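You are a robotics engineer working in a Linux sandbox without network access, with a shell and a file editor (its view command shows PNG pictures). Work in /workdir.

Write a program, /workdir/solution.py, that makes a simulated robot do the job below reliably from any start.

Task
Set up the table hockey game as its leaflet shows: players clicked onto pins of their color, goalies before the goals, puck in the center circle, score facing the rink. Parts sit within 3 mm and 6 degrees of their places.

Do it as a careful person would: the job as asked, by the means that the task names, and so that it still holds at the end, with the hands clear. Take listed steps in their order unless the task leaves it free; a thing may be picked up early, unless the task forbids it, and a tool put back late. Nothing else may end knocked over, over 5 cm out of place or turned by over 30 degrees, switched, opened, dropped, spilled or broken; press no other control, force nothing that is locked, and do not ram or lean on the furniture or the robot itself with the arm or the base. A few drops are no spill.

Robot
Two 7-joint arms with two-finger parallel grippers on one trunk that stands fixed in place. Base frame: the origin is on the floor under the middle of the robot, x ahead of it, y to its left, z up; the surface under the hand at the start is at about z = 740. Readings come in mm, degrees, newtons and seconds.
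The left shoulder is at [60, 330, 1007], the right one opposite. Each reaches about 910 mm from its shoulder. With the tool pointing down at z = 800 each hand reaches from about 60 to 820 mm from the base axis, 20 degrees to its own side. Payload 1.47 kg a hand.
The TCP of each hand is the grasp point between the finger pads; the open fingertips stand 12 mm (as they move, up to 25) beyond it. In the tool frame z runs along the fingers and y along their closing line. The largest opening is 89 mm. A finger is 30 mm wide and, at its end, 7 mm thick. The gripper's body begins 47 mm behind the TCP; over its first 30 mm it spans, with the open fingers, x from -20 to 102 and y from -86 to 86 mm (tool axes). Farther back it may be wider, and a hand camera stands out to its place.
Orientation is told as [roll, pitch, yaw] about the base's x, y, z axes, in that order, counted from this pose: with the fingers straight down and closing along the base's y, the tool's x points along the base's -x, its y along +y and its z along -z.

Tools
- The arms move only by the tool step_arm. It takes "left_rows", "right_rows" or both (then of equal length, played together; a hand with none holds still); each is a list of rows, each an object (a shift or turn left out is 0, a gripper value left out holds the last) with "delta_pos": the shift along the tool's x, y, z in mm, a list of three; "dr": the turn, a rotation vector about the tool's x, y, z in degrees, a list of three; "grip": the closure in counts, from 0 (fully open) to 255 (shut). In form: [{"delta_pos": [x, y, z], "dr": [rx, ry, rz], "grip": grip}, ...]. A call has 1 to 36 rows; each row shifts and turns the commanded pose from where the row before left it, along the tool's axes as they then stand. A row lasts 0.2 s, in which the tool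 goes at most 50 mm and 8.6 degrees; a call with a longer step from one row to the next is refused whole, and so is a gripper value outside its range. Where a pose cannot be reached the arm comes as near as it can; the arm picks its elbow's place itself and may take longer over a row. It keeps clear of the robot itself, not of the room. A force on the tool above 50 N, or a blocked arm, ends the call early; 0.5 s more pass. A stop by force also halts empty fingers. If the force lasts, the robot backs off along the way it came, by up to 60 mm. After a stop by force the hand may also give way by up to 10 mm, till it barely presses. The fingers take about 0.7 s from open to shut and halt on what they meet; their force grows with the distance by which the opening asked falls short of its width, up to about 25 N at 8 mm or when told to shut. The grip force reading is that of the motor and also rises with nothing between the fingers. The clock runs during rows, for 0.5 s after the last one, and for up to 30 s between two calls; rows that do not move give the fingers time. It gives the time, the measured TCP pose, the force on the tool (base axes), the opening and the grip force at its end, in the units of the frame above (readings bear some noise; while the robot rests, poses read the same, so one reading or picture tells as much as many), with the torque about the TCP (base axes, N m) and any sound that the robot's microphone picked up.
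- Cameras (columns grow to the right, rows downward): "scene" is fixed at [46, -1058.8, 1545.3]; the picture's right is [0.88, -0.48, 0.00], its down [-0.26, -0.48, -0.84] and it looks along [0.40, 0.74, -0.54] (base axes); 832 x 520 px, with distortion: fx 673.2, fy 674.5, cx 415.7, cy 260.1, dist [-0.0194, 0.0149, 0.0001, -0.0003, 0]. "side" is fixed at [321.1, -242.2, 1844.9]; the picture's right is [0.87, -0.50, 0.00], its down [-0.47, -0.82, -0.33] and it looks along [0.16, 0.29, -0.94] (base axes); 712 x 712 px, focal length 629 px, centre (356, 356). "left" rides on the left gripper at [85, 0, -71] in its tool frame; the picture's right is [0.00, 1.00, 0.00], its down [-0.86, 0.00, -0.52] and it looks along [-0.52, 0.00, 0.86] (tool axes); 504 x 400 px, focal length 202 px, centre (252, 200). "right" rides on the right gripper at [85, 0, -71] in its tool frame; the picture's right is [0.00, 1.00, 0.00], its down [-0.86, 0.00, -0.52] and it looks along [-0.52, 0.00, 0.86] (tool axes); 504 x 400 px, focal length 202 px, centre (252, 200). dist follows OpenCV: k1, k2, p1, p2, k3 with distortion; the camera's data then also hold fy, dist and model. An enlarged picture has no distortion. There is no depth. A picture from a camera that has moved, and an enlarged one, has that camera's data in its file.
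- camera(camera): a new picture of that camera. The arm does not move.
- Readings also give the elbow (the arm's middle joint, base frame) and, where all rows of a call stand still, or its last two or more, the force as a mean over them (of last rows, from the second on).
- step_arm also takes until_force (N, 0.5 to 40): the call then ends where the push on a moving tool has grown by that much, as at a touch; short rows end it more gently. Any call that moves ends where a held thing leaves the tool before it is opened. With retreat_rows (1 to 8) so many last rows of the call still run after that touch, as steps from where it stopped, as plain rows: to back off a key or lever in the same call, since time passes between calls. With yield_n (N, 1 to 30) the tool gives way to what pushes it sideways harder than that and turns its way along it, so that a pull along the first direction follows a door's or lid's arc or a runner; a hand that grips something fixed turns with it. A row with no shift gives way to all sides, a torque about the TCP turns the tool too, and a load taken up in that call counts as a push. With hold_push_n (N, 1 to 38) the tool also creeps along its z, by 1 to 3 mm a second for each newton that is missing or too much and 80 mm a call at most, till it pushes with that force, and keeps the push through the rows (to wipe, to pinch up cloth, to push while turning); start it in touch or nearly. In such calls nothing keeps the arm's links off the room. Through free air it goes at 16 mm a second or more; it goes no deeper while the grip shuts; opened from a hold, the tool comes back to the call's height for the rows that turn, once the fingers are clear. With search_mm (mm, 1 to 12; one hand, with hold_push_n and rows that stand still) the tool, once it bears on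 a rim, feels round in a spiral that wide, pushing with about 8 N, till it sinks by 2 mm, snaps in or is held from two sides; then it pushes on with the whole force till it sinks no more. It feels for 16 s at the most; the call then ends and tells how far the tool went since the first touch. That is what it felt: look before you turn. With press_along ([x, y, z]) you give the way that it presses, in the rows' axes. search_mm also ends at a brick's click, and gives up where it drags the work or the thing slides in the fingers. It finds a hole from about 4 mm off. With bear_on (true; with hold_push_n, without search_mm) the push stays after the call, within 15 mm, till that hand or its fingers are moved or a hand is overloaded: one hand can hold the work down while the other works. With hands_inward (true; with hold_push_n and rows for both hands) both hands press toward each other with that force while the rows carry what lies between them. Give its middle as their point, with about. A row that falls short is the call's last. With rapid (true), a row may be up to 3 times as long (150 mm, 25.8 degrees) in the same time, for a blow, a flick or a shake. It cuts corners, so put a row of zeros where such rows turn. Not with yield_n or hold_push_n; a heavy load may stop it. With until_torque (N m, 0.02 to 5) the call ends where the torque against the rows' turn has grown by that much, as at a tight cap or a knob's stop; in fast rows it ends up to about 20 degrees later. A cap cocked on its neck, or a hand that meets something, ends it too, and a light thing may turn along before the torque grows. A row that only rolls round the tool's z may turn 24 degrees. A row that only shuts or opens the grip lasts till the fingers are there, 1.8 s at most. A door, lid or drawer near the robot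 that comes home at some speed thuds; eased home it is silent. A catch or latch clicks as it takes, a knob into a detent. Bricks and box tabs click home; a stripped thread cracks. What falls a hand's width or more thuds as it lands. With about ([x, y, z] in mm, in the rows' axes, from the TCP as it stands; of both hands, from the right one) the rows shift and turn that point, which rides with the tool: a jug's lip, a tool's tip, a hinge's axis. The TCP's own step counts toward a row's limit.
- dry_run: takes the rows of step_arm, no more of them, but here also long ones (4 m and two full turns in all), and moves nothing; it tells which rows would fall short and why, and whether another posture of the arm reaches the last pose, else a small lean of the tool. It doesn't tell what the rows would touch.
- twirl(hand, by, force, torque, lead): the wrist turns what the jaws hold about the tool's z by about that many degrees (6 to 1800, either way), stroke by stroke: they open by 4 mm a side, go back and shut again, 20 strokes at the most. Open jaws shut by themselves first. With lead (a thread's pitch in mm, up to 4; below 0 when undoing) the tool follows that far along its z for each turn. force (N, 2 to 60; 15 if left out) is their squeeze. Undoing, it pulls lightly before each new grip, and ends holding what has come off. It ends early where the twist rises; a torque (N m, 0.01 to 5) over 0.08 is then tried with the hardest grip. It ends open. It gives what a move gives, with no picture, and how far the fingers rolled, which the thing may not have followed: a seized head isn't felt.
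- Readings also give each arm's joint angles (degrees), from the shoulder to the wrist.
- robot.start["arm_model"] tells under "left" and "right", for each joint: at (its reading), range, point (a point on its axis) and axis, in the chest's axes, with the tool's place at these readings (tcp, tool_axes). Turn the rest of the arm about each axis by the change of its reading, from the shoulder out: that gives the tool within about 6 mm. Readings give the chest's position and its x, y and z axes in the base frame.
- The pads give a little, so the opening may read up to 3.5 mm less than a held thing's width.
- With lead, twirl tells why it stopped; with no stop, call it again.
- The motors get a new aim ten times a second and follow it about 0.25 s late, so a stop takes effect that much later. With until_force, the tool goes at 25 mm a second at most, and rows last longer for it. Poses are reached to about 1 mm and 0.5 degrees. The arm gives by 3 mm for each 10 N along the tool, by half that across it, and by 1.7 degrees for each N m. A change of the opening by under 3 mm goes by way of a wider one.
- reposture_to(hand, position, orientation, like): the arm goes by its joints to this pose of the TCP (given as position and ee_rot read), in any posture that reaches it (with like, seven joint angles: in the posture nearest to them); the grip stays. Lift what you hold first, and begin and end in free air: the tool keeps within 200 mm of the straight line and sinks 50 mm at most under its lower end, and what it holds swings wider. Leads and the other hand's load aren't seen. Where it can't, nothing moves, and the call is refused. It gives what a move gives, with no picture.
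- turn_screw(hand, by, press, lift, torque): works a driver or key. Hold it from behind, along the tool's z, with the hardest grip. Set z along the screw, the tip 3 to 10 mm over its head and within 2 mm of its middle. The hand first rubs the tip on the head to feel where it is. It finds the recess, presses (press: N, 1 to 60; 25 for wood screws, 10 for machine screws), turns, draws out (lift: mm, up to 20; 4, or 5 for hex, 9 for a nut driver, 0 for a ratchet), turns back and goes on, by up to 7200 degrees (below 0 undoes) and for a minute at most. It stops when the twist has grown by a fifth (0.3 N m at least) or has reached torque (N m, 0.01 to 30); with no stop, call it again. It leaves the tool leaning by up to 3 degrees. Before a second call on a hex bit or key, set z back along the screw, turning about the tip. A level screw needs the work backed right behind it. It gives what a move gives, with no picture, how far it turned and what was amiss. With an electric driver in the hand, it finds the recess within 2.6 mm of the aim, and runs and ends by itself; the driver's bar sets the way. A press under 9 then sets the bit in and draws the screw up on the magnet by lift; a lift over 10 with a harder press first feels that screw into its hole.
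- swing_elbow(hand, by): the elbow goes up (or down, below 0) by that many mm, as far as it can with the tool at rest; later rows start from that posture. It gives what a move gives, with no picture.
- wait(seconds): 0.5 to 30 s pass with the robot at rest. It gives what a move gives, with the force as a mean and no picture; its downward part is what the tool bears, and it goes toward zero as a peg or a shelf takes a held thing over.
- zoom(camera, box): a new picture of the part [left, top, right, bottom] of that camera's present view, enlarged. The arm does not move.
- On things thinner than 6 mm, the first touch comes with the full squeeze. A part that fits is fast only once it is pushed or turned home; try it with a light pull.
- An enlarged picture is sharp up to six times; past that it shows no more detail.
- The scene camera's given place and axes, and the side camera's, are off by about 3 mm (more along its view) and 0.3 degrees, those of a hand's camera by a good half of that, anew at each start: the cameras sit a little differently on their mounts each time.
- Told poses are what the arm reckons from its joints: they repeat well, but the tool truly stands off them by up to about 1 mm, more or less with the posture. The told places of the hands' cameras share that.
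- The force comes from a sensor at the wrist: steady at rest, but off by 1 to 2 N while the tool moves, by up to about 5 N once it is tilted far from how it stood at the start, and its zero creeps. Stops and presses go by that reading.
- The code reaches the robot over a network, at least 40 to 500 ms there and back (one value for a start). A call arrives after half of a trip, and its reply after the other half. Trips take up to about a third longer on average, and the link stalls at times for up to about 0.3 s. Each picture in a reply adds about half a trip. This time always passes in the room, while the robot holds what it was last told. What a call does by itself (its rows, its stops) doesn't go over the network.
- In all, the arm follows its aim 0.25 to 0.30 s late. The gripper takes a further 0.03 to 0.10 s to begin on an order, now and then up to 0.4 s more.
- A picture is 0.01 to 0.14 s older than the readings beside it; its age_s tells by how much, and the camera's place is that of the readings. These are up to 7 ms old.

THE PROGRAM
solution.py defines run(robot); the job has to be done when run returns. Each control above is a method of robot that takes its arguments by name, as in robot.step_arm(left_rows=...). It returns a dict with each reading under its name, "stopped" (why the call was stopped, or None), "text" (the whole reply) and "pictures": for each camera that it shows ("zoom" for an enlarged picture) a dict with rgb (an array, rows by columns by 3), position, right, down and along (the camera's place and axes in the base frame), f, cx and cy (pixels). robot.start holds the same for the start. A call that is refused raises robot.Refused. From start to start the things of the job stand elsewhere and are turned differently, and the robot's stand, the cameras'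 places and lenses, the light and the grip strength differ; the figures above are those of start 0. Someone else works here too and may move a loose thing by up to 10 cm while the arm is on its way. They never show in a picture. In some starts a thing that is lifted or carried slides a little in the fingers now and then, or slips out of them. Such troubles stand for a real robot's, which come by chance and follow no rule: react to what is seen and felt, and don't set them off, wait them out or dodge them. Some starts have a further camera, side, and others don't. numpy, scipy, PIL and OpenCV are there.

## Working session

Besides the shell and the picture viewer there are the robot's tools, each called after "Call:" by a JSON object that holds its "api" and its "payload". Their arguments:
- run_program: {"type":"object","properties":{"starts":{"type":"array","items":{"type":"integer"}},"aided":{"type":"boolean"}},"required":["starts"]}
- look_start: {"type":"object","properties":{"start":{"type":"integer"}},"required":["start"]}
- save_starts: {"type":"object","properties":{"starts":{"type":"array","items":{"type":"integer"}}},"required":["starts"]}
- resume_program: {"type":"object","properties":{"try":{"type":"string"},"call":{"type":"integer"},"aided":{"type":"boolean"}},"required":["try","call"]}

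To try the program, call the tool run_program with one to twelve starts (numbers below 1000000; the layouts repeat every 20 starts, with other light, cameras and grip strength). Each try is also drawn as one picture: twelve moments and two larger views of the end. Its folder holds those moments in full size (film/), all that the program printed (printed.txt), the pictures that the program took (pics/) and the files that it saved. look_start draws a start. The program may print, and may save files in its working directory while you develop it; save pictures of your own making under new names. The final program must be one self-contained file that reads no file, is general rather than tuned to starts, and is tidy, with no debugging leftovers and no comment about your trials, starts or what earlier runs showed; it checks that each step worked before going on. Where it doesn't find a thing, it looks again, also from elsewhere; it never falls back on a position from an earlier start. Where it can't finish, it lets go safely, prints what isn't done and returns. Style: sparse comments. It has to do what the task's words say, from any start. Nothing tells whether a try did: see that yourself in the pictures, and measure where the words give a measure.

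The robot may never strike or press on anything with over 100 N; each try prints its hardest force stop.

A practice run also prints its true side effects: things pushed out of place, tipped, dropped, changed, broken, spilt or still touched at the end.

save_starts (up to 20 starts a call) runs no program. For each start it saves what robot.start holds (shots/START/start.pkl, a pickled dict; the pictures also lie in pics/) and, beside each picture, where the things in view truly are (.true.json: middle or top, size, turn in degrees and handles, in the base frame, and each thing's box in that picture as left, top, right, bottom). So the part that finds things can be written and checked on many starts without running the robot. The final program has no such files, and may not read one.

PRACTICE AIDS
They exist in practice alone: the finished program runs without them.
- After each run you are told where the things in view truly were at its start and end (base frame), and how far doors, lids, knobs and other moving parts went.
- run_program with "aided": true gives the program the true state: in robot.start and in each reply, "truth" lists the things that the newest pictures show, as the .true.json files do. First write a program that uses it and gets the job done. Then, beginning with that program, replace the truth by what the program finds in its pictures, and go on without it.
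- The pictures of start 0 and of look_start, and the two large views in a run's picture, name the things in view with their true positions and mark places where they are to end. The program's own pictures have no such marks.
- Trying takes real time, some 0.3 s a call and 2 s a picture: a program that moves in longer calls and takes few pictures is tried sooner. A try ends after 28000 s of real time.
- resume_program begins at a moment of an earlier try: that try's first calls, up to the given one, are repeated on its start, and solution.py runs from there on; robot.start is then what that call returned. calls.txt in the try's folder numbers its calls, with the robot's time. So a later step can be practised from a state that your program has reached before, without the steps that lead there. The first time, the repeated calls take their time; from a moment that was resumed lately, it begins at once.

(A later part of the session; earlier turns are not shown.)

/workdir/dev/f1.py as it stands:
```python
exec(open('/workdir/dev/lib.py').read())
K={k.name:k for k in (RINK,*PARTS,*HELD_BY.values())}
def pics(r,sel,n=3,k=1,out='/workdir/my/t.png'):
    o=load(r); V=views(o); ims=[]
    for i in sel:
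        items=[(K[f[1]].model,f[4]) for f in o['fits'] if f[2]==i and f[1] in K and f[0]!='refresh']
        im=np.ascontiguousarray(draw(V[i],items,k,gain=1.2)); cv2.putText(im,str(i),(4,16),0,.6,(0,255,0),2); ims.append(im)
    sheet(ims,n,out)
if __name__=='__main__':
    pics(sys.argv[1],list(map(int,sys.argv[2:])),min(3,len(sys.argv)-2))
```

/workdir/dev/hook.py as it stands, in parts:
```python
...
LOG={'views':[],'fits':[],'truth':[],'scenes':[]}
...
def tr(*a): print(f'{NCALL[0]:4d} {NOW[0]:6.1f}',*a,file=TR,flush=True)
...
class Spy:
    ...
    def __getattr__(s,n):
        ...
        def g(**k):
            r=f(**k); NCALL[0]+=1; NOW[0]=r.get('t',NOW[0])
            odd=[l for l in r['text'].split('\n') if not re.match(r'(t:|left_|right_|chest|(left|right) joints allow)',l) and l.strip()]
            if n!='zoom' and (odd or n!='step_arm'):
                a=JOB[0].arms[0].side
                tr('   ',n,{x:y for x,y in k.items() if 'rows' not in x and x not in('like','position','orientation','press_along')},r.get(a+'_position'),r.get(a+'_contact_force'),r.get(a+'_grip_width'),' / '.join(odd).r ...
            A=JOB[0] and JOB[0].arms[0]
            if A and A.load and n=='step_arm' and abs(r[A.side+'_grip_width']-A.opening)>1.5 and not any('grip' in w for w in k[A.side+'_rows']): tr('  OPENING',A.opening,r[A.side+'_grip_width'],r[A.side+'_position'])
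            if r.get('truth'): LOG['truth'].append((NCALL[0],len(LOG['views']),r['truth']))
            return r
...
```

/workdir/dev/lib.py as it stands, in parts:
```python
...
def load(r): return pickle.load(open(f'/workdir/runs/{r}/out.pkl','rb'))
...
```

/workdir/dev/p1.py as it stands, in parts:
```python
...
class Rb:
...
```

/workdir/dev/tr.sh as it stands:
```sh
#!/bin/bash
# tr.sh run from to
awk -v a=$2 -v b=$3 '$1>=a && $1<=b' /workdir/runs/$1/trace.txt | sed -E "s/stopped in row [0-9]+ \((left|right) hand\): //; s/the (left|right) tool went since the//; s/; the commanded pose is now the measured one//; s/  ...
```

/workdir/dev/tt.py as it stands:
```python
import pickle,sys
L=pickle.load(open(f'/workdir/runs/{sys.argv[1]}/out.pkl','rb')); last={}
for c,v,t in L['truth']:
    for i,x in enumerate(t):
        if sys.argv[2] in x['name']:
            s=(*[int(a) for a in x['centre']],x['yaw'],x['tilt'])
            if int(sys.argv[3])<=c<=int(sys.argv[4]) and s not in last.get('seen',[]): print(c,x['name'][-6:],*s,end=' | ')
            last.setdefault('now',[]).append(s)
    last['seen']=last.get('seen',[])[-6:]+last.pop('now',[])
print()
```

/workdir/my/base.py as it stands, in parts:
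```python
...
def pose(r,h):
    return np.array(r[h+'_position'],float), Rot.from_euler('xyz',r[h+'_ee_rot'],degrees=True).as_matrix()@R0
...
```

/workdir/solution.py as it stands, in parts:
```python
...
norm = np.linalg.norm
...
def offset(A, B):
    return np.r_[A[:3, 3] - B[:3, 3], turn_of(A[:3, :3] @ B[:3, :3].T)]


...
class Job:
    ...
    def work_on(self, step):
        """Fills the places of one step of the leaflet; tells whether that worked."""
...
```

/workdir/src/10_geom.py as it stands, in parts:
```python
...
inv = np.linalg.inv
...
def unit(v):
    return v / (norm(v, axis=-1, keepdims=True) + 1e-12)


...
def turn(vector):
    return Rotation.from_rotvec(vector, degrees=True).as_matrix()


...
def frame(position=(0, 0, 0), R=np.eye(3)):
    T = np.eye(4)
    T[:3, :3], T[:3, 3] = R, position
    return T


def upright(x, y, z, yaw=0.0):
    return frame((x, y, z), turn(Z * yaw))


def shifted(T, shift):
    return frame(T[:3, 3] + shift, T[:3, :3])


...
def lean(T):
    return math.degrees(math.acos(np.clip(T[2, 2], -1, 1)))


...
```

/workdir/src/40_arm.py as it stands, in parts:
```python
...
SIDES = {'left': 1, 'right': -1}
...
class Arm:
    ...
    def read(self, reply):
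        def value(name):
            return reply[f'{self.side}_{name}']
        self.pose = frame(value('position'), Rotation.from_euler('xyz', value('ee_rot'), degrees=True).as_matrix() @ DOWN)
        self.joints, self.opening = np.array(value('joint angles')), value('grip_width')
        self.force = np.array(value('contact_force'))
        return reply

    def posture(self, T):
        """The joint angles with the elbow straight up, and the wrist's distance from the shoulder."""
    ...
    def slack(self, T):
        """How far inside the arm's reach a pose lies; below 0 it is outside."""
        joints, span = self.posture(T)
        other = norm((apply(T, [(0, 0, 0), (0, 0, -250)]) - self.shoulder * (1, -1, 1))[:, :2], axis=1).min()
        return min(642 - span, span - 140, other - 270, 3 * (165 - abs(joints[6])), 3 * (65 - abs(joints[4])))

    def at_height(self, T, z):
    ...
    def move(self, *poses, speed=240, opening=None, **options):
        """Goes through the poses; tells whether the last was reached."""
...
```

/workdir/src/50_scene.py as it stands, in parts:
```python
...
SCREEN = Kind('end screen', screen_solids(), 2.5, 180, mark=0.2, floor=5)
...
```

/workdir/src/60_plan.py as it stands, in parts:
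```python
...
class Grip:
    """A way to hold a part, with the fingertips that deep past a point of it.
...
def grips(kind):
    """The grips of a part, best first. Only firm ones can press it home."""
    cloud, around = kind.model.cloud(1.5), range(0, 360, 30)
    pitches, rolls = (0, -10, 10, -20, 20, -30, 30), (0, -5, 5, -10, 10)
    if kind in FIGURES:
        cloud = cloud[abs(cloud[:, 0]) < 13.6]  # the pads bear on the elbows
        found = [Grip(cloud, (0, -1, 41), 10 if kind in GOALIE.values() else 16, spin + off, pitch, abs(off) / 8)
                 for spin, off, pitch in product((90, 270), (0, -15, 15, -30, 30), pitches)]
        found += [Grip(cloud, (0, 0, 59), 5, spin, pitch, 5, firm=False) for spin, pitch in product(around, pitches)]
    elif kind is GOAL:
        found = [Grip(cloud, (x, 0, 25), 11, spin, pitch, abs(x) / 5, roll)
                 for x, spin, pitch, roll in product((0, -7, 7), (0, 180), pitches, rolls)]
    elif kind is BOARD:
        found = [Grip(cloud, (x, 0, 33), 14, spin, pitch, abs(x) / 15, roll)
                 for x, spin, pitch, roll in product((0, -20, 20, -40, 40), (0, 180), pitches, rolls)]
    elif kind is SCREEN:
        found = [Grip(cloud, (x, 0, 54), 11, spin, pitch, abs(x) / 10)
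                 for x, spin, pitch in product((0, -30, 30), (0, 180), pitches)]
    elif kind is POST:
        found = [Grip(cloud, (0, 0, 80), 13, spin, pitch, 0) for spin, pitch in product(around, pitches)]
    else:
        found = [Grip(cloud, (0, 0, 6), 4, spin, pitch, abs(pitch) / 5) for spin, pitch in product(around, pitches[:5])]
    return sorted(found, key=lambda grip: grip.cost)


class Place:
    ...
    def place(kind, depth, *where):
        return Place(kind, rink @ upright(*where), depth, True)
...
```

```bash
cd /workdir; dev/tr.sh 022_start27 318 345 330 | grep -v "stops so far" | head -70; grep -n "" runs/022_start27/calls.txt | sed -n 326,340p | cut -c1-200
```

```text
 318 645.0 width 5.7 J [ 12 40 -1 86 1 54 -65] drift 1
 321 651.5 fit measure_load end screen v 92 [-0.3 -0.1 -0. 0.3 0.7 -0.2] 0.80
 321 651.5 fit measure_rink rink v 92 [-1.3 0.3 0.1 -0. -0. -0.1] 0.27
 323 656.0 {until_force: 12} [568.8, 79.9, 833.1] [0.9, -0.3, 0.7] 5.7 FORCE got
 323 656.0 seat True [ 1.4 -0.8 -0.7] 5.7
 326 658.7 fit verify end screen v 93 [ 0.5 0.5 -0.1 0. 0. 0.1] 0.90
 326 658.7 fit measure_rink rink v 93 [-0.3 0.3 0.1 -0. -0. -0. ] 0.28
 326 658.7 MOVE end screen right cost 9.0 from [628.8 192.8 744.6] yaw 104.7 lean 0.0 to [ 568.3 -321.4 766. ] yaw 0.0 lean 0.0 depth 14 grip [-36.8 -0. 65.8] spin -180 tilt 30 w 6.0 (22, 16) 0s
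 330 676.7 rec confirm end screen v 94 [-1.6 1.2 -0. ] 1.00
 333 682.0 width 5.7 J [ 24 67 20 47 12 59 -80] drift 21
 336 689.4 fit measure_load end screen v 95 [-0.2 -1.4 -0. 0. -0.8 -0.4] 0.78
 336 689.4 fit measure_rink rink v 95 [-0.6 1.3 0.1 0. 0. 0. ] 0.15
 339 692.8 OPENING 5.7 16.7 [511.0, -283.7, 818.5]
 339 692.8 seat True [-20.1 37.8 -13.4] 16.7
 343 698.3 fit verify end screen v 96 [ 0. -0.9 -0. 0. 0. -0.5] 0.11
 343 698.3 fit measure_rink rink v 96 [ 0.3 1.4 -0.1 0. 0. 0.1] 0.43
 343 698.3 MOVE post right cost 1.0 from [ 769.7 -478.6 744.9] yaw 59.7 lean 0.0 to [683.9 -78.9 760. ] yaw 30.1 lean 0.0 depth 20 grip [ 0. 2.1 91.7] spin 90 tilt 10 w 9.9 (26, 20) 0s
 345 701.4 rec confirm post v 97 [ 0.8 -0.3 0. ] 0.66
326:326 658.8 s zoom
327:327 667.0 s step_arm
328:328 669.2 s step_arm
329:329 676.7 s step_arm
330:330 676.8 s zoom
331:331 678.0 s step_arm
332:332 681.0 s step_arm
333:333 682.0 s step_arm
334:334 683.8 s step_arm
335:335 689.4 s step_arm
336:336 689.5 s zoom
337:337 690.4 s step_arm
338:338 691.4 s step_arm
339:339 692.8 s step_arm
340:340 695.5 s step_arm
```

```bash
cd /workdir; dev/tr.sh 022_start31 338 356 330 | head -50; ls runs/022_start31 runs/022_start31/film | head -40
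```

```text
 340 689.8 fit verify end screen v 97 [-0.7 0.5 -0.1 -0.1 -0.1 0.1] 0.91
 340 689.8 fit measure_rink rink v 97 [ 0.4 0.6 0.2 -0. 0. 0.2] 0.29
 340 689.8 MOVE end screen left cost 7.3 from [671.7 298. 745.2] yaw 62.1 lean 0.0 to [ 571.1 -271. 766. ] yaw 0.2 lean 0.0 depth 14 grip [-36.8 -0. 65.8] spin -180 tilt 30 w 6.0 (22, 16) 0s
 342 693.8 rec confirm end screen v 98 [-0.5 -0.1 -0. ] 0.99
 345 699.2 width 5.5 J [ 39 36 -29 105 -21 38 94] drift 22
 349 707.7 width 6.0 J [ 62 58 -7 54 -24 54 71] drift 7
 352 714.4 width 6.0 J [ 40 33 -29 105 -22 41 93] drift 20
 353 716.1 {until_force: 3} [651.7, 267.0, 829.7] [0.3, -0.6, 0.9] 6.0 FORCE got
 355 718.9 SETBACK the end screen had to be left (array([652.5, 268.7, 899.4]),)
runs/022_start31:
calls.txt
film
film.png
out.pkl
pics
printed.txt
solution.py
trace.txt

runs/022_start31/film:
00_0s.png
01_24s.png
02_60s.png
03_88s.png
04_161s.png
05_213s.png
06_305s.png
07_386s.png
08_545s.png
09_673s.png
10_892s.png
11_957s.png
```

```bash
cd /workdir; awk '$1>=336 && $1<=343' runs/022_start27/trace.txt | cut -c1-420; echo; awk '$1>=345 && $1<=356' runs/022_start31/trace.txt | cut -c1-420; cat runs/022_start27/printed.txt | head -30; cat runs/022_start31/printed.txt | head
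```

```text
 336  689.4   fit measure_load end screen v 95 [-0.2 -1.4 -0.   0.  -0.8 -0.4] 0.78
 336  689.4   fit measure_rink rink v 95 [-0.6  1.3  0.1  0.   0.   0. ] 0.15
 339  692.8     step_arm {'until_force': 12} [511.0, -283.7, 818.5] [-13.9, 17.1, -11.0] 16.7 stops so far: 1, the hardest at 50 N / stopped in row 5 (right hand): the force on the tool passed its limit at 50 N (the readings are from after the stop); the commanded pose is now the measured one
 339  692.8   OPENING 5.7 16.7 [511.0, -283.7, 818.5]
 339  692.8   seat True [-20.1  37.8 -13.4] 16.7
 340  695.5     step_arm {} [536.2, -331.0, 870.4] [-0.3, -0.1, 0.2] 16.7 right hand out of reach, approached as far as the arm can: row 1 (row 1: the arm can't take that pose from this posture; short by 0.0 mm and 4.0 degrees) / stops so far: 1, the hardest at 50 N
 341  697.3     step_arm {} [517.0, -303.8, 913.0] [-0.1, -0.2, 0.1] 16.7 stops so far: 1, the hardest at 50 N
 342  698.3     step_arm {} [510.6, -283.2, 888.2] [-0.1, -0.2, 0.8] 16.7 stops so far: 1, the hardest at 50 N
 343  698.3   fit verify end screen v 96 [ 0.  -0.9 -0.   0.   0.  -0.5] 0.11
 343  698.3   fit measure_rink rink v 96 [ 0.3  1.4 -0.1  0.   0.   0.1] 0.43
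 343  698.3 MOVE post right cost 1.0 from [ 769.7 -478.6  744.9] yaw 59.7 lean 0.0 to [683.9 -78.9 760. ] yaw 30.1 lean 0.0 depth 20 grip [ 0.   2.1 91.7] spin 90 tilt 10 w 9.9 (26, 20) 0s

 345  699.2   width 5.5 J [ 39  36 -29 105 -21  38  94] drift 22
 349  707.7   width 6.0 J [ 62  58  -7  54 -24  54  71] drift 7
 352  714.4   width 6.0 J [ 40  33 -29 105 -22  41  93] drift 20
 353  716.1     step_arm {'until_force': 3} [651.7, 267.0, 829.7] [0.3, -0.6, 0.9] 6.0 stopped in row 6 (left hand): FORCE got
 355  718.9 SETBACK the end screen had to be left (array([652.5, 268.7, 899.4]),)
Looking again: the goal slipped out.
Not done: goal, goal, purple goalie, purple skater, purple skater, purple skater, purple skater, purple skater, orange goalie, orange skater, orange skater, orange skater, orange skater, orange skater, puck, end screen, end screen, scoreboard
Looking again: the end screen had to be left.
The game is set up.
```

```bash
cd /workdir; python3 dev/f1.py 022_start27 94 95 96; python3 dev/tt.py 022_start27 screen 320 460
```

```text
320 screen 569 80 829 -180.0 0 | 322 screen 569 81 827 -180.0 1 | 323 screen 569 81 799 -180.0 1 | 324 screen 569 81 799 180.0 0 | 333 screen 628 193 778 -75.0 1 | 334 screen 628 193 823 -75.0 1 | 335 screen 566 -323 831 -180.0 1 | 336 screen 566 -321 831 -180.0 1 | 337 screen 568 -326 831 179.0 1 | 338 screen 561 -308 820 -179.0 1 | 339 screen 570 85 799 180.0 2 | 339 screen 549 -292 794 179.0 21 | 340 screen 569 83 799 -180.0 0 | 340 screen 689 -397 743 103.0 89 | 431 screen 569 87 798 180.0 9 | 432 screen 568 86 798 -180.0 9 | 433 screen 573 74 799 179.0 6 | 434 screen 574 80 799 179.0 5 | 436 screen 573 85 799 179.0 5 | 437 screen 573 81 799 179.0 0 | 439 screen 574 75 799 179.0 0 | 441 screen 574 72 799 179.0 2 | 441 screen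 689 -399 743 103.0 89 | 442 screen 574 75 799 179.0 3 | 443 screen 575 84 799 179.0 3 | 445 screen 575 83 799 179.0 2 | 446 screen 575 82 799 179.0 0 | 449 screen 575 78 799 179.0 2 | 450 screen 576 82 799 179.0 3 | 451 screen 576 82 799 179.0 2 | 453 screen 576 80 799 179.0 0 | 455 screen 576 83 799 179.0 3 | 456 screen 576 76 799 179.0 2 | 457 screen 577 81 799 179.0 2 | 460 screen 577 79 799 179.0 0 | 
```

View /workdir/my/t.png

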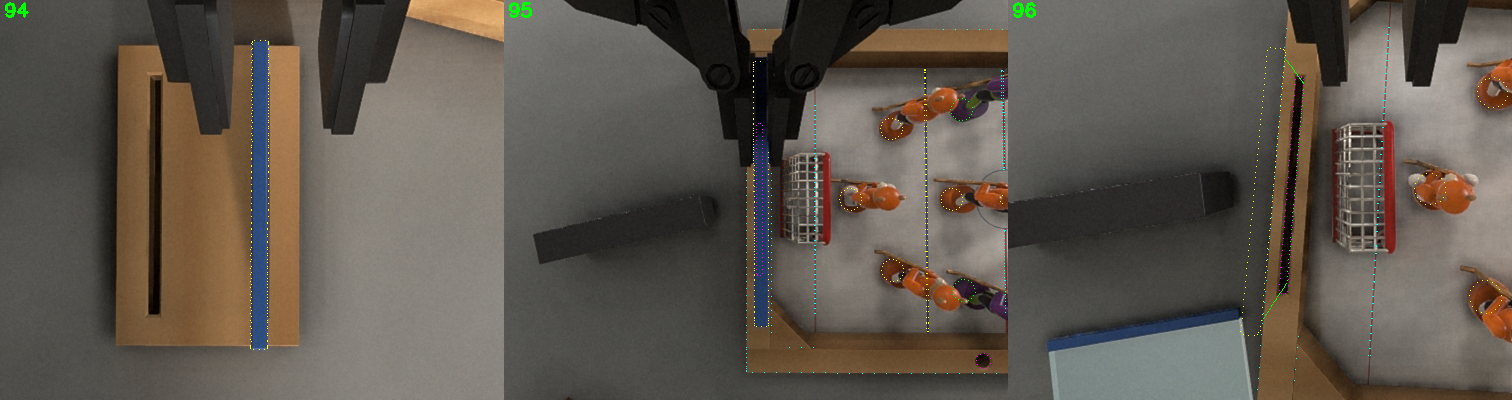

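```bash
cd /workdir; cat > dev/q1.py <<'E'
__name__='x'; exec(open('/workdir/dev/p1.py').read())
o=load('022_start27'); A={s:Arm(Rb,s) for s in SIDES}
for i in (92,94,95,96):
    d=o['views'][i]; a=A[d['side']]; print(i,d['side'],d['tool'][:3,3],d['tool'][:3,2],a.posture(d['tool']),a.slack(d['tool']))
o=load('022_start31')
for i in (98,99,100,101):
    d=o['views'][i]; a=A[d['side']]; print(i,d['call'],d['side'],d['tool'][:3,3],d['tool'][:3,2],a.posture(d['tool']),a.slack(d['tool']))
print({k:[j['range'] for j in v['joints']] if 'joints' in v else v for k,v in Rb.start['arm_model'].items()})
E
python3 dev/q1.py; python3 dev/tt.py 022_start31 screen 340 380; cat runs/022_start31/calls.txt | sed -n 342,356p | tr '\n' ';'
```

```text
92 left [568.6  80.  863.4] [ 0.  0. -1.] (array([  26.25,   24.52,    0.  ,  102.01,   -0.28,   53.47, -153.58]), 501.45043850858997) 34.24908980209423
94 right [633.5 154.7 879.9] [-0.13  0.48 -0.87] (array([ 32.3 ,  61.05,   0.  ,  43.99,  30.79,  68.41, -82.39]), 637.9587358012355) 4.041264198764452
95 right [ 529.7 -321.8  862.1] [ 0.5  -0.   -0.87] (array([  6.88,  -0.36,   0.  , 150.85,  86.58,  -3.48, -50.37]), 288.7592802062543) -64.75312602515268
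96 right [ 510.6 -283.2  888.2] [ 0.44  0.04 -0.9 ] (array([  5.88,  -8.4 ,   0.  , 151.74,  -0.71,  10.44,   3.2 ]), 284.3102869840086) 144.3102869840086
98 342 left [654.3 265.2 880.2] [ 0.23  0.44 -0.87] (array([ 15.02,  25.83,   0.  , 101.55, -37.85,  52.26, 100.67]), 503.0719383630437) 81.43922387787924
99 358 left [ 582.1  277.8 1050. ] [ 0.    0.01 -1.  ] (array([  5.85,   8.84,   0.  ,  92.58,  -0.33,  78.41, -84.19]), 533.415845307785) 108.58415469221495
100 359 left [ 582.1  277.8 1050. ] [ 0.    0.01 -1.  ] (array([  5.85,   8.84,   0.  ,  92.58,  -0.33,  78.41, -84.19]), 533.415845307785) 108.58415469221495
101 361 left [ 706.1  338.1 1050.3] [-0. -0. -1.] (array([ -0.8 ,  42.69,   0.  ,  41.72,   0.2 ,  95.69, -90.78]), 640.1658568092474) 1.8341431907525703
{'left': {'at': [82.12, -46.18, -44.99, 123.02, -30.77, 92.85, -134.15], 'range': [[-175.0, 175.0], [-116.0, 118.0], [-175.0, 175.0], [-3.0, 181.0], [-175.0, 175.0], [-95.0, 178.0], [-175.0, 175.0]], 'point': [[60.0, 330.0, 0.0], [60.0, 330.0, 0.0], [31.0, 539.4, 202.9], [71.3, 519.0, 229.7], [336.2, 304.2, 313.5], [336.2, 304.2, 313.5], [389.4, 249.8, 216.6]], 'axis': [[0.0, 0.0, -1.0], [0.9906, 0.137, 0.0], [0.0989, -0.7147, -0.6925], [0.6334, 0.5819, -0.5101], [-0.6974, 0.7149, -0.0505], [0.7158, 0.6983, 0.0009], [-0.0012, -0.0001, 1.0]], 'slides': [False, False, False, False, False, False, False], 'tcp': [389.5, 249.8, 66.8], 'tool_axes': [[-1.0, -0.0025, -0.0012], [-0.0025, 1.0, 0.0001], [0.0012, 0.0001, -1.0]]}, 'right': {'at': [28.73, 1.24, 5.41, 110.52, -0.12, 68.24, -145.82], 'range': [[-175.0, 175.0], [-116.0, 118.0], [-175.0, 175.0], [-3.0, 181.0], [-175.0, 175.0], [-95.0, 178.0], [-175.0, 175.0]], 'point': [[60.0, -330.0, 0.0], [60.0, -330.0, 0.0], [65.6, -326.9, 292.9], [109.0, -297.5, 291.8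], [396.0, -102.7, 236.8], [396.0, -102.7, 236.8], [458.9, -60.0, 139.8]], 'axis': [[0.0, 0.0, 1.0], [-0.4807, 0.8769, 0.0], [0.019, 0.0104, 0.9998], [-0.5613, 0.8276, 0.002], [0.7683, 0.5219, -0.3707], [-0.5619, 0.8272, 0.0], [0.0, 0.0, -1.0]], 'slides': [False, False, False, False, False, False, False], 'tcp': [458.9, -60.0, -10.0], 'tool_axes': [[-1.0, -0.0001, 0.0], [-0.0001, 1.0, 0.0], [0.0, 0.0, -1.0]]}}
345 screen 672 298 778 -118.0 1 | 346 screen 671 298 823 -118.0 1 | 347 screen 564 -272 813 -180.0 16 | 348 screen 564 -273 812 -180.0 16 | 349 screen 564 -273 812 -180.0 15 | 350 screen 673 304 789 -118.0 3 | 351 screen 672 304 787 -118.0 2 | 353 screen 672 304 783 -118.0 6 | 354 screen 672 305 783 -118.0 6 | 371 screen 672 304 783 -118.0 6 | 372 screen 671 305 828 -118.0 6 | 373 screen 571 -271 832 -180.0 1 | 374 screen 570 -271 832 -180.0 1 | 375 screen 568 -272 828 180.0 0 | 376 screen 569 -272 799 180.0 0 | 378 screen 568 -272 814 180.0 0 | 379 screen 568 -272 823 180.0 0 | 380 screen 568 -272 831 -180.0 1 | 
342 693.9 s zoom;343 695.1 s step_arm;344 698.1 s step_arm;345 699.2 s step_arm;346 701.1 s step_arm;347 705.9 s step_arm;348 706.8 s step_arm;349 707.7 s step_arm;350 712.6 s step_arm;351 713.5 s step_arm;352 714.4 s step_arm;353 716.1 s step_arm;354 717.2 s step_arm;355 718.9 s step_arm;356 725.6 s step_arm;
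```

```bash
cd /workdir; cat > dev/q2.py <<'E'
__name__='x'; exec(open('/workdir/dev/p1.py').read())
def fk(side,q):
    m=Rb.start['arm_model'][side]; T=frame(m['tcp'],np.array(m['tool_axes']).T)
    for i in range(6,-1,-1):
        P=frame(m['point'][i]); T=P@frame(R=turn(unit(np.array(m['axis'][i]))*(q[i]-m['at'][i])))@inv(P)@T
    return shifted(T,(0,0,1007))
a=Arm(Rb,'left')
for q in ([39,36,-29,105,-21,38,94],[62,58,-7,54,-24,54,71]):
    T=fk('left',q); print(T[:3,3],T[:3,2],T[:3,1],a.posture(T),a.slack(T))
g=[g for g in grips(SCREEN) if abs(g.pose[0,3]+36.8)<.5 and abs(180-lean(g.pose)-30)<1]
for x in g:
    T=upright(571,-271,766+30,0)@x.pose; print(T[:3,3],T[:3,2],T[:3,1],a.posture(T),a.slack(T))
E
python3 dev/q2.py
```

```text
[654.39 269.05 808.91] [ 0.23  0.44 -0.87] [ 0.88 -0.47 -0.  ] (array([ 13.91,  32.65,   0.  , 103.12, -43.07,  45.36, 107.16]), 497.4414423041164) 65.79349551278446
[ 527.32 -276.89  862.54] [ 0.5  -0.01 -0.87] [-0.   -1.    0.01] (array([ 58.57,  57.96,   0.  ,  53.52, -30.84,  55.43,  73.41]), 625.9738190587956) 16.026180941204416
[ 534.16 -271.    861.85] [ 0.5  -0.   -0.87] [-0. -1.  0.] (array([ 57.93,  58.1 ,   0.  ,  53.34, -30.86,  55.69,  72.67]), 626.239815884415) 15.760184115585048
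[ 534.16 -271.    861.85] [ 0.5   0.   -0.87] [0. 1. 0.] (array([  57.93,   58.1 ,    0.  ,   53.34,  -30.86,   55.69, -107.33]), 626.239815884415) 15.760184115585048
```

```bash
cd /workdir; python3 - <<'E'
import re
p='src/40_arm.py'; s=open(p).read()
s=s.replace("""        return min(642 - span, span - 140, other - 270, 3 * (165 - abs(joints[6])), 3 * (65 - abs(joints[4])))""",
"""        return min(642 - span, span - 140, other - 270,
                   3 * min(65 - abs(joints[4]), joints[5] - 18, 165 - abs(joints[6])))""")
open(p,'w').write(s)
p='dev/hook.py'; s=open(p).read()
s=s.replace("(left|right) joints allow)","(left|right) joints allow|stops so far)")
open(p,'w').write(s)
p='src/60_plan.py'; s=open(p).read()
s=s.replace("""        found = [Grip(cloud, (x, 0, 54), 11, spin, pitch, abs(x) / 10)
                 for x, spin, pitch in product((0, -30, 30), (0, 180), pitches)]""",
"""        found = [Grip(cloud, (0, 0, 54), 11, spin, pitch, 0) for spin, pitch in product((0, 180), pitches)]""")
open(p,'w').write(s)
E
cat > dev/exp4.py <<'E'
_read=Arm.read
def read(self,reply):
    self.torque=np.array(reply[self.side+'_ft_torque']); return _read(self,reply)
Arm.read=read
_seat=Job.seat
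def true_screen(p):
    for c,v,t in LOG['truth'][::-1]:
        x=[x for x in t if 'screen' in x['name'] and norm(np.array(x['centre'][:2])-p[:2])<30]
        if x: return (*[int(a) for a in x[0]['centre']],x[0]['tilt'])
def seat(self,arm,place,tool):
    if place.kind is not SCREEN or not place.final: return _seat(self,arm,place,tool)
    rim=place.depth; top=[rim+3.0]
    arm.move(shifted(tool,Z*(rim+12)),speed=40)
    def probe(a,b):
        T=shifted(tool,(a,b,0))
        arm.move(shifted(T,Z*top[0]),speed=15); f0,t0=arm.force,arm.torque; p0=offset(arm.pose,tool)[:3]
        ok=arm.move(shifted(T,Z*(top[0]-6.5)),speed=5,until_force=2.5)
        d=offset(arm.pose,tool)[:3]; f=arm.force-f0; t=arm.torque-t0
        tr(f'PROBE {a:.1f} {b:.1f} ok={int(ok)} from {p0[0]:.2f} {p0[1]:.2f} at {d[0]:.2f} {d[1]:.2f} {d[2]-rim:.2f} F {f[0]:.1f} {f[1]:.1f} {f[2]:.1f} T {t[0]:.2f} {t[1]:.2f} {t[2]:.2f}',true_screen(place.pose[:3,3]))
        arm.move(shifted(arm.aim,Z*(tool[2,3]+top[0]-arm.aim[2,3])),speed=15)
        return ok and f[2]<1.5
    arm.move(shifted(tool,(0,3,rim+12)),speed=40)
    arm.move(shifted(tool,(0,3,rim-5)),speed=5,until_force=2.5)
    top[0]=arm.pose[2,3]-tool[2,3]+3; tr('RIM',top[0]-3-rim,arm.force)
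    arm.move(shifted(arm.aim,Z*4),speed=15)
    best=0,0
    for a in (0,1.3,-1.3):
        free=[b for b in np.arange(-2,2.01,.4) if probe(a,b)]
        if free:
            b=np.mean(free); tr('ACROSS',a,free[0],free[-1],len(free))
            free=[a for a in np.arange(-3,3.01,.6) if probe(a,b)]
            if free: best=np.mean(free),b; tr('ALONG',free[0],free[-1],len(free))
            break
    return _seat(self,arm,place,shifted(tool,(*best,0)))
Job.seat=seat
def finish(self):
    self.work_on(self.steps[4])
Job.finish=finish
E
cat dev/build.py; python3 dev/build.py dev/hook.py dev/exp4.py; tail -5 solution.py; python3 -c "import ast;ast.parse(open('/workdir/solution.py').read())"; cat runs/022_start56/trace.txt | sed -n '/MOVE end screen/,/MOVE post/p' | cut -c1-250
```

```text
import glob,sys
src=''.join(open(f).read() for f in sorted(glob.glob('/workdir/src/[0-9]*.py')))
for f in sys.argv[1:]: src+='\n\n'+open(f).read()
open('/workdir/solution.py','w').write(src.rstrip()+'\n')
compile(src,'s','exec'); print(src.count('\n'),'lines')
1527 lines
    return _seat(self,arm,place,shifted(tool,(*best,0)))
Job.seat=seat
def finish(self):
    self.work_on(self.steps[4])
Job.finish=finish
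 301  647.6 MOVE end screen left cost 0.0 from [565.  195.9 745.2] yaw 80.1 lean 0.0 to [468.9  80.1 766.1] yaw 0.2 lean 0.0 depth 14 grip [ 0.   0.  67.7] spin 0 tilt 0 w 6.0 (22, 16) 0s
 303  655.4   rec confirm end screen v 91 [-0.1 -0.   0.1] 0.97
 306  661.5   width 5.8 J [-16  26  32 115 -19  45 -72] drift 19
 309  667.5   fit measure_load end screen v 92 [-0.5  0.7  0.1 -0.1  0.7 -0.1] 0.77
 309  667.5   fit measure_rink rink v 92 [-0.   0.4  0.6 -0.  -0.  -0.1] 0.21
 311  671.8     step_arm {'until_force': 12} [469.5, 79.7, 846.5] [0.6, -0.2, 0.7] 5.8 stopped in row 9 (left hand): FORCE got
 312  673.3     step_arm {'until_force': 12} [469.1, 79.8, 846.3] [0.7, -0.8, -0.4] 5.8 stopped in row 4 (left hand): FORCE got
 313  690.8     step_arm {'hold_push_n': 15, 'search_mm': 4} [464.7, 81.5, 840.3] [7.7, -4.0, 6.6] 6.4 the left tool went since the first touch: [-4.1, 1.9, -5.3]
 314  692.5     step_arm {'until_force': 18} [465.2, 80.2, 839.4] [0.1, -0.1, 2.0] 6.1 stopped in row 5 (left hand): FORCE got
 314  692.5   seat True [-3.2  0.4  5. ] 6.1
 317  695.5   fit verify end screen v 93 [-1.1  0.5  0.  -0.2 -0.1 -0.6] 0.93
 317  695.5   fit measure_rink rink v 93 [ 1.8  0.3  0.2 -0.  -0.  -0.3] 0.25
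 317  695.5 MOVE end screen right cost 1.2 from [515.8 204.6 745.3] yaw 80.1 lean 0.0 to [ 470.  -321.5  766.1] yaw 0.0 lean 0.0 depth 14 grip [-2.4  0.  67.5] spin -180 tilt 10 w 6.0 (22, 16) 0s
 321  709.3     reposture_to {'hand': 'left'} [209.9, 589.6, 1080.1] [1.0, -0.8, 0.2] 16.6 
 323  716.4   rec confirm end screen v 94 [-0.3  0.8  0.2] 0.98
 326  722.8   width 5.8 J [ 25  56  37  71 -30  54 -18] drift 37
 329  729.7   fit measure_load end screen v 95 [-0.7  0.1  0.  -0.5  1.5  0.2] 0.84
 329  729.7   fit measure_rink rink v 95 [ 1.3  0.4 -0.2 -0.  -0.  -0. ] 0.12
 331  733.8     step_arm {'until_force': 12} [470.2, -321.0, 847.8] [-0.5, -0.1, 0.3] 5.8 stopped in row 8 (right hand): FORCE got
 332  735.4     step_arm {'until_force': 12} [470.5, -320.9, 848.1] [0.2, 0.4, 0.6] 5.8 stopped in row 4 (right hand): FORCE got
 333  743.7     step_arm {'hold_push_n': 15, 'search_mm': 4} [466.8, -322.6, 832.6] [-0.6, 0.2, 1.3] 5.8 the right tool went since the first touch: [-3.2, -1.6, -15.0] / stopped in row 4 (right hand): it sank and bears again, or is held from two side
 333  743.7   seat True [-2.8 -1.6 -0.8] 5.8
 336  746.7   fit verify end screen v 96 [-0.4 -0.3 -0.1  0.  -0.1 -0.1] 0.87
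 336  746.7   fit measure_rink rink v 96 [ 0.6 -1.3 -0.   0.  -0.  -0.3] 0.42
 336  746.7 MOVE post right cost 0.0 from [ 672.5 -413.1  744.7] yaw 116.9 lean 0.0 to [587.6 -81.3 760.1] yaw -90.2 lean 0.0 depth 20 grip [ 0.   0.  91.9] spin 0 tilt 0 w 9.9 (26, 20) 0s
```

```bash
cd /workdir; echo "Job.search=lambda s,x:None" >> dev/exp4.py; python3 dev/build.py dev/hook.py dev/exp4.py
```

```text
1528 lines
```

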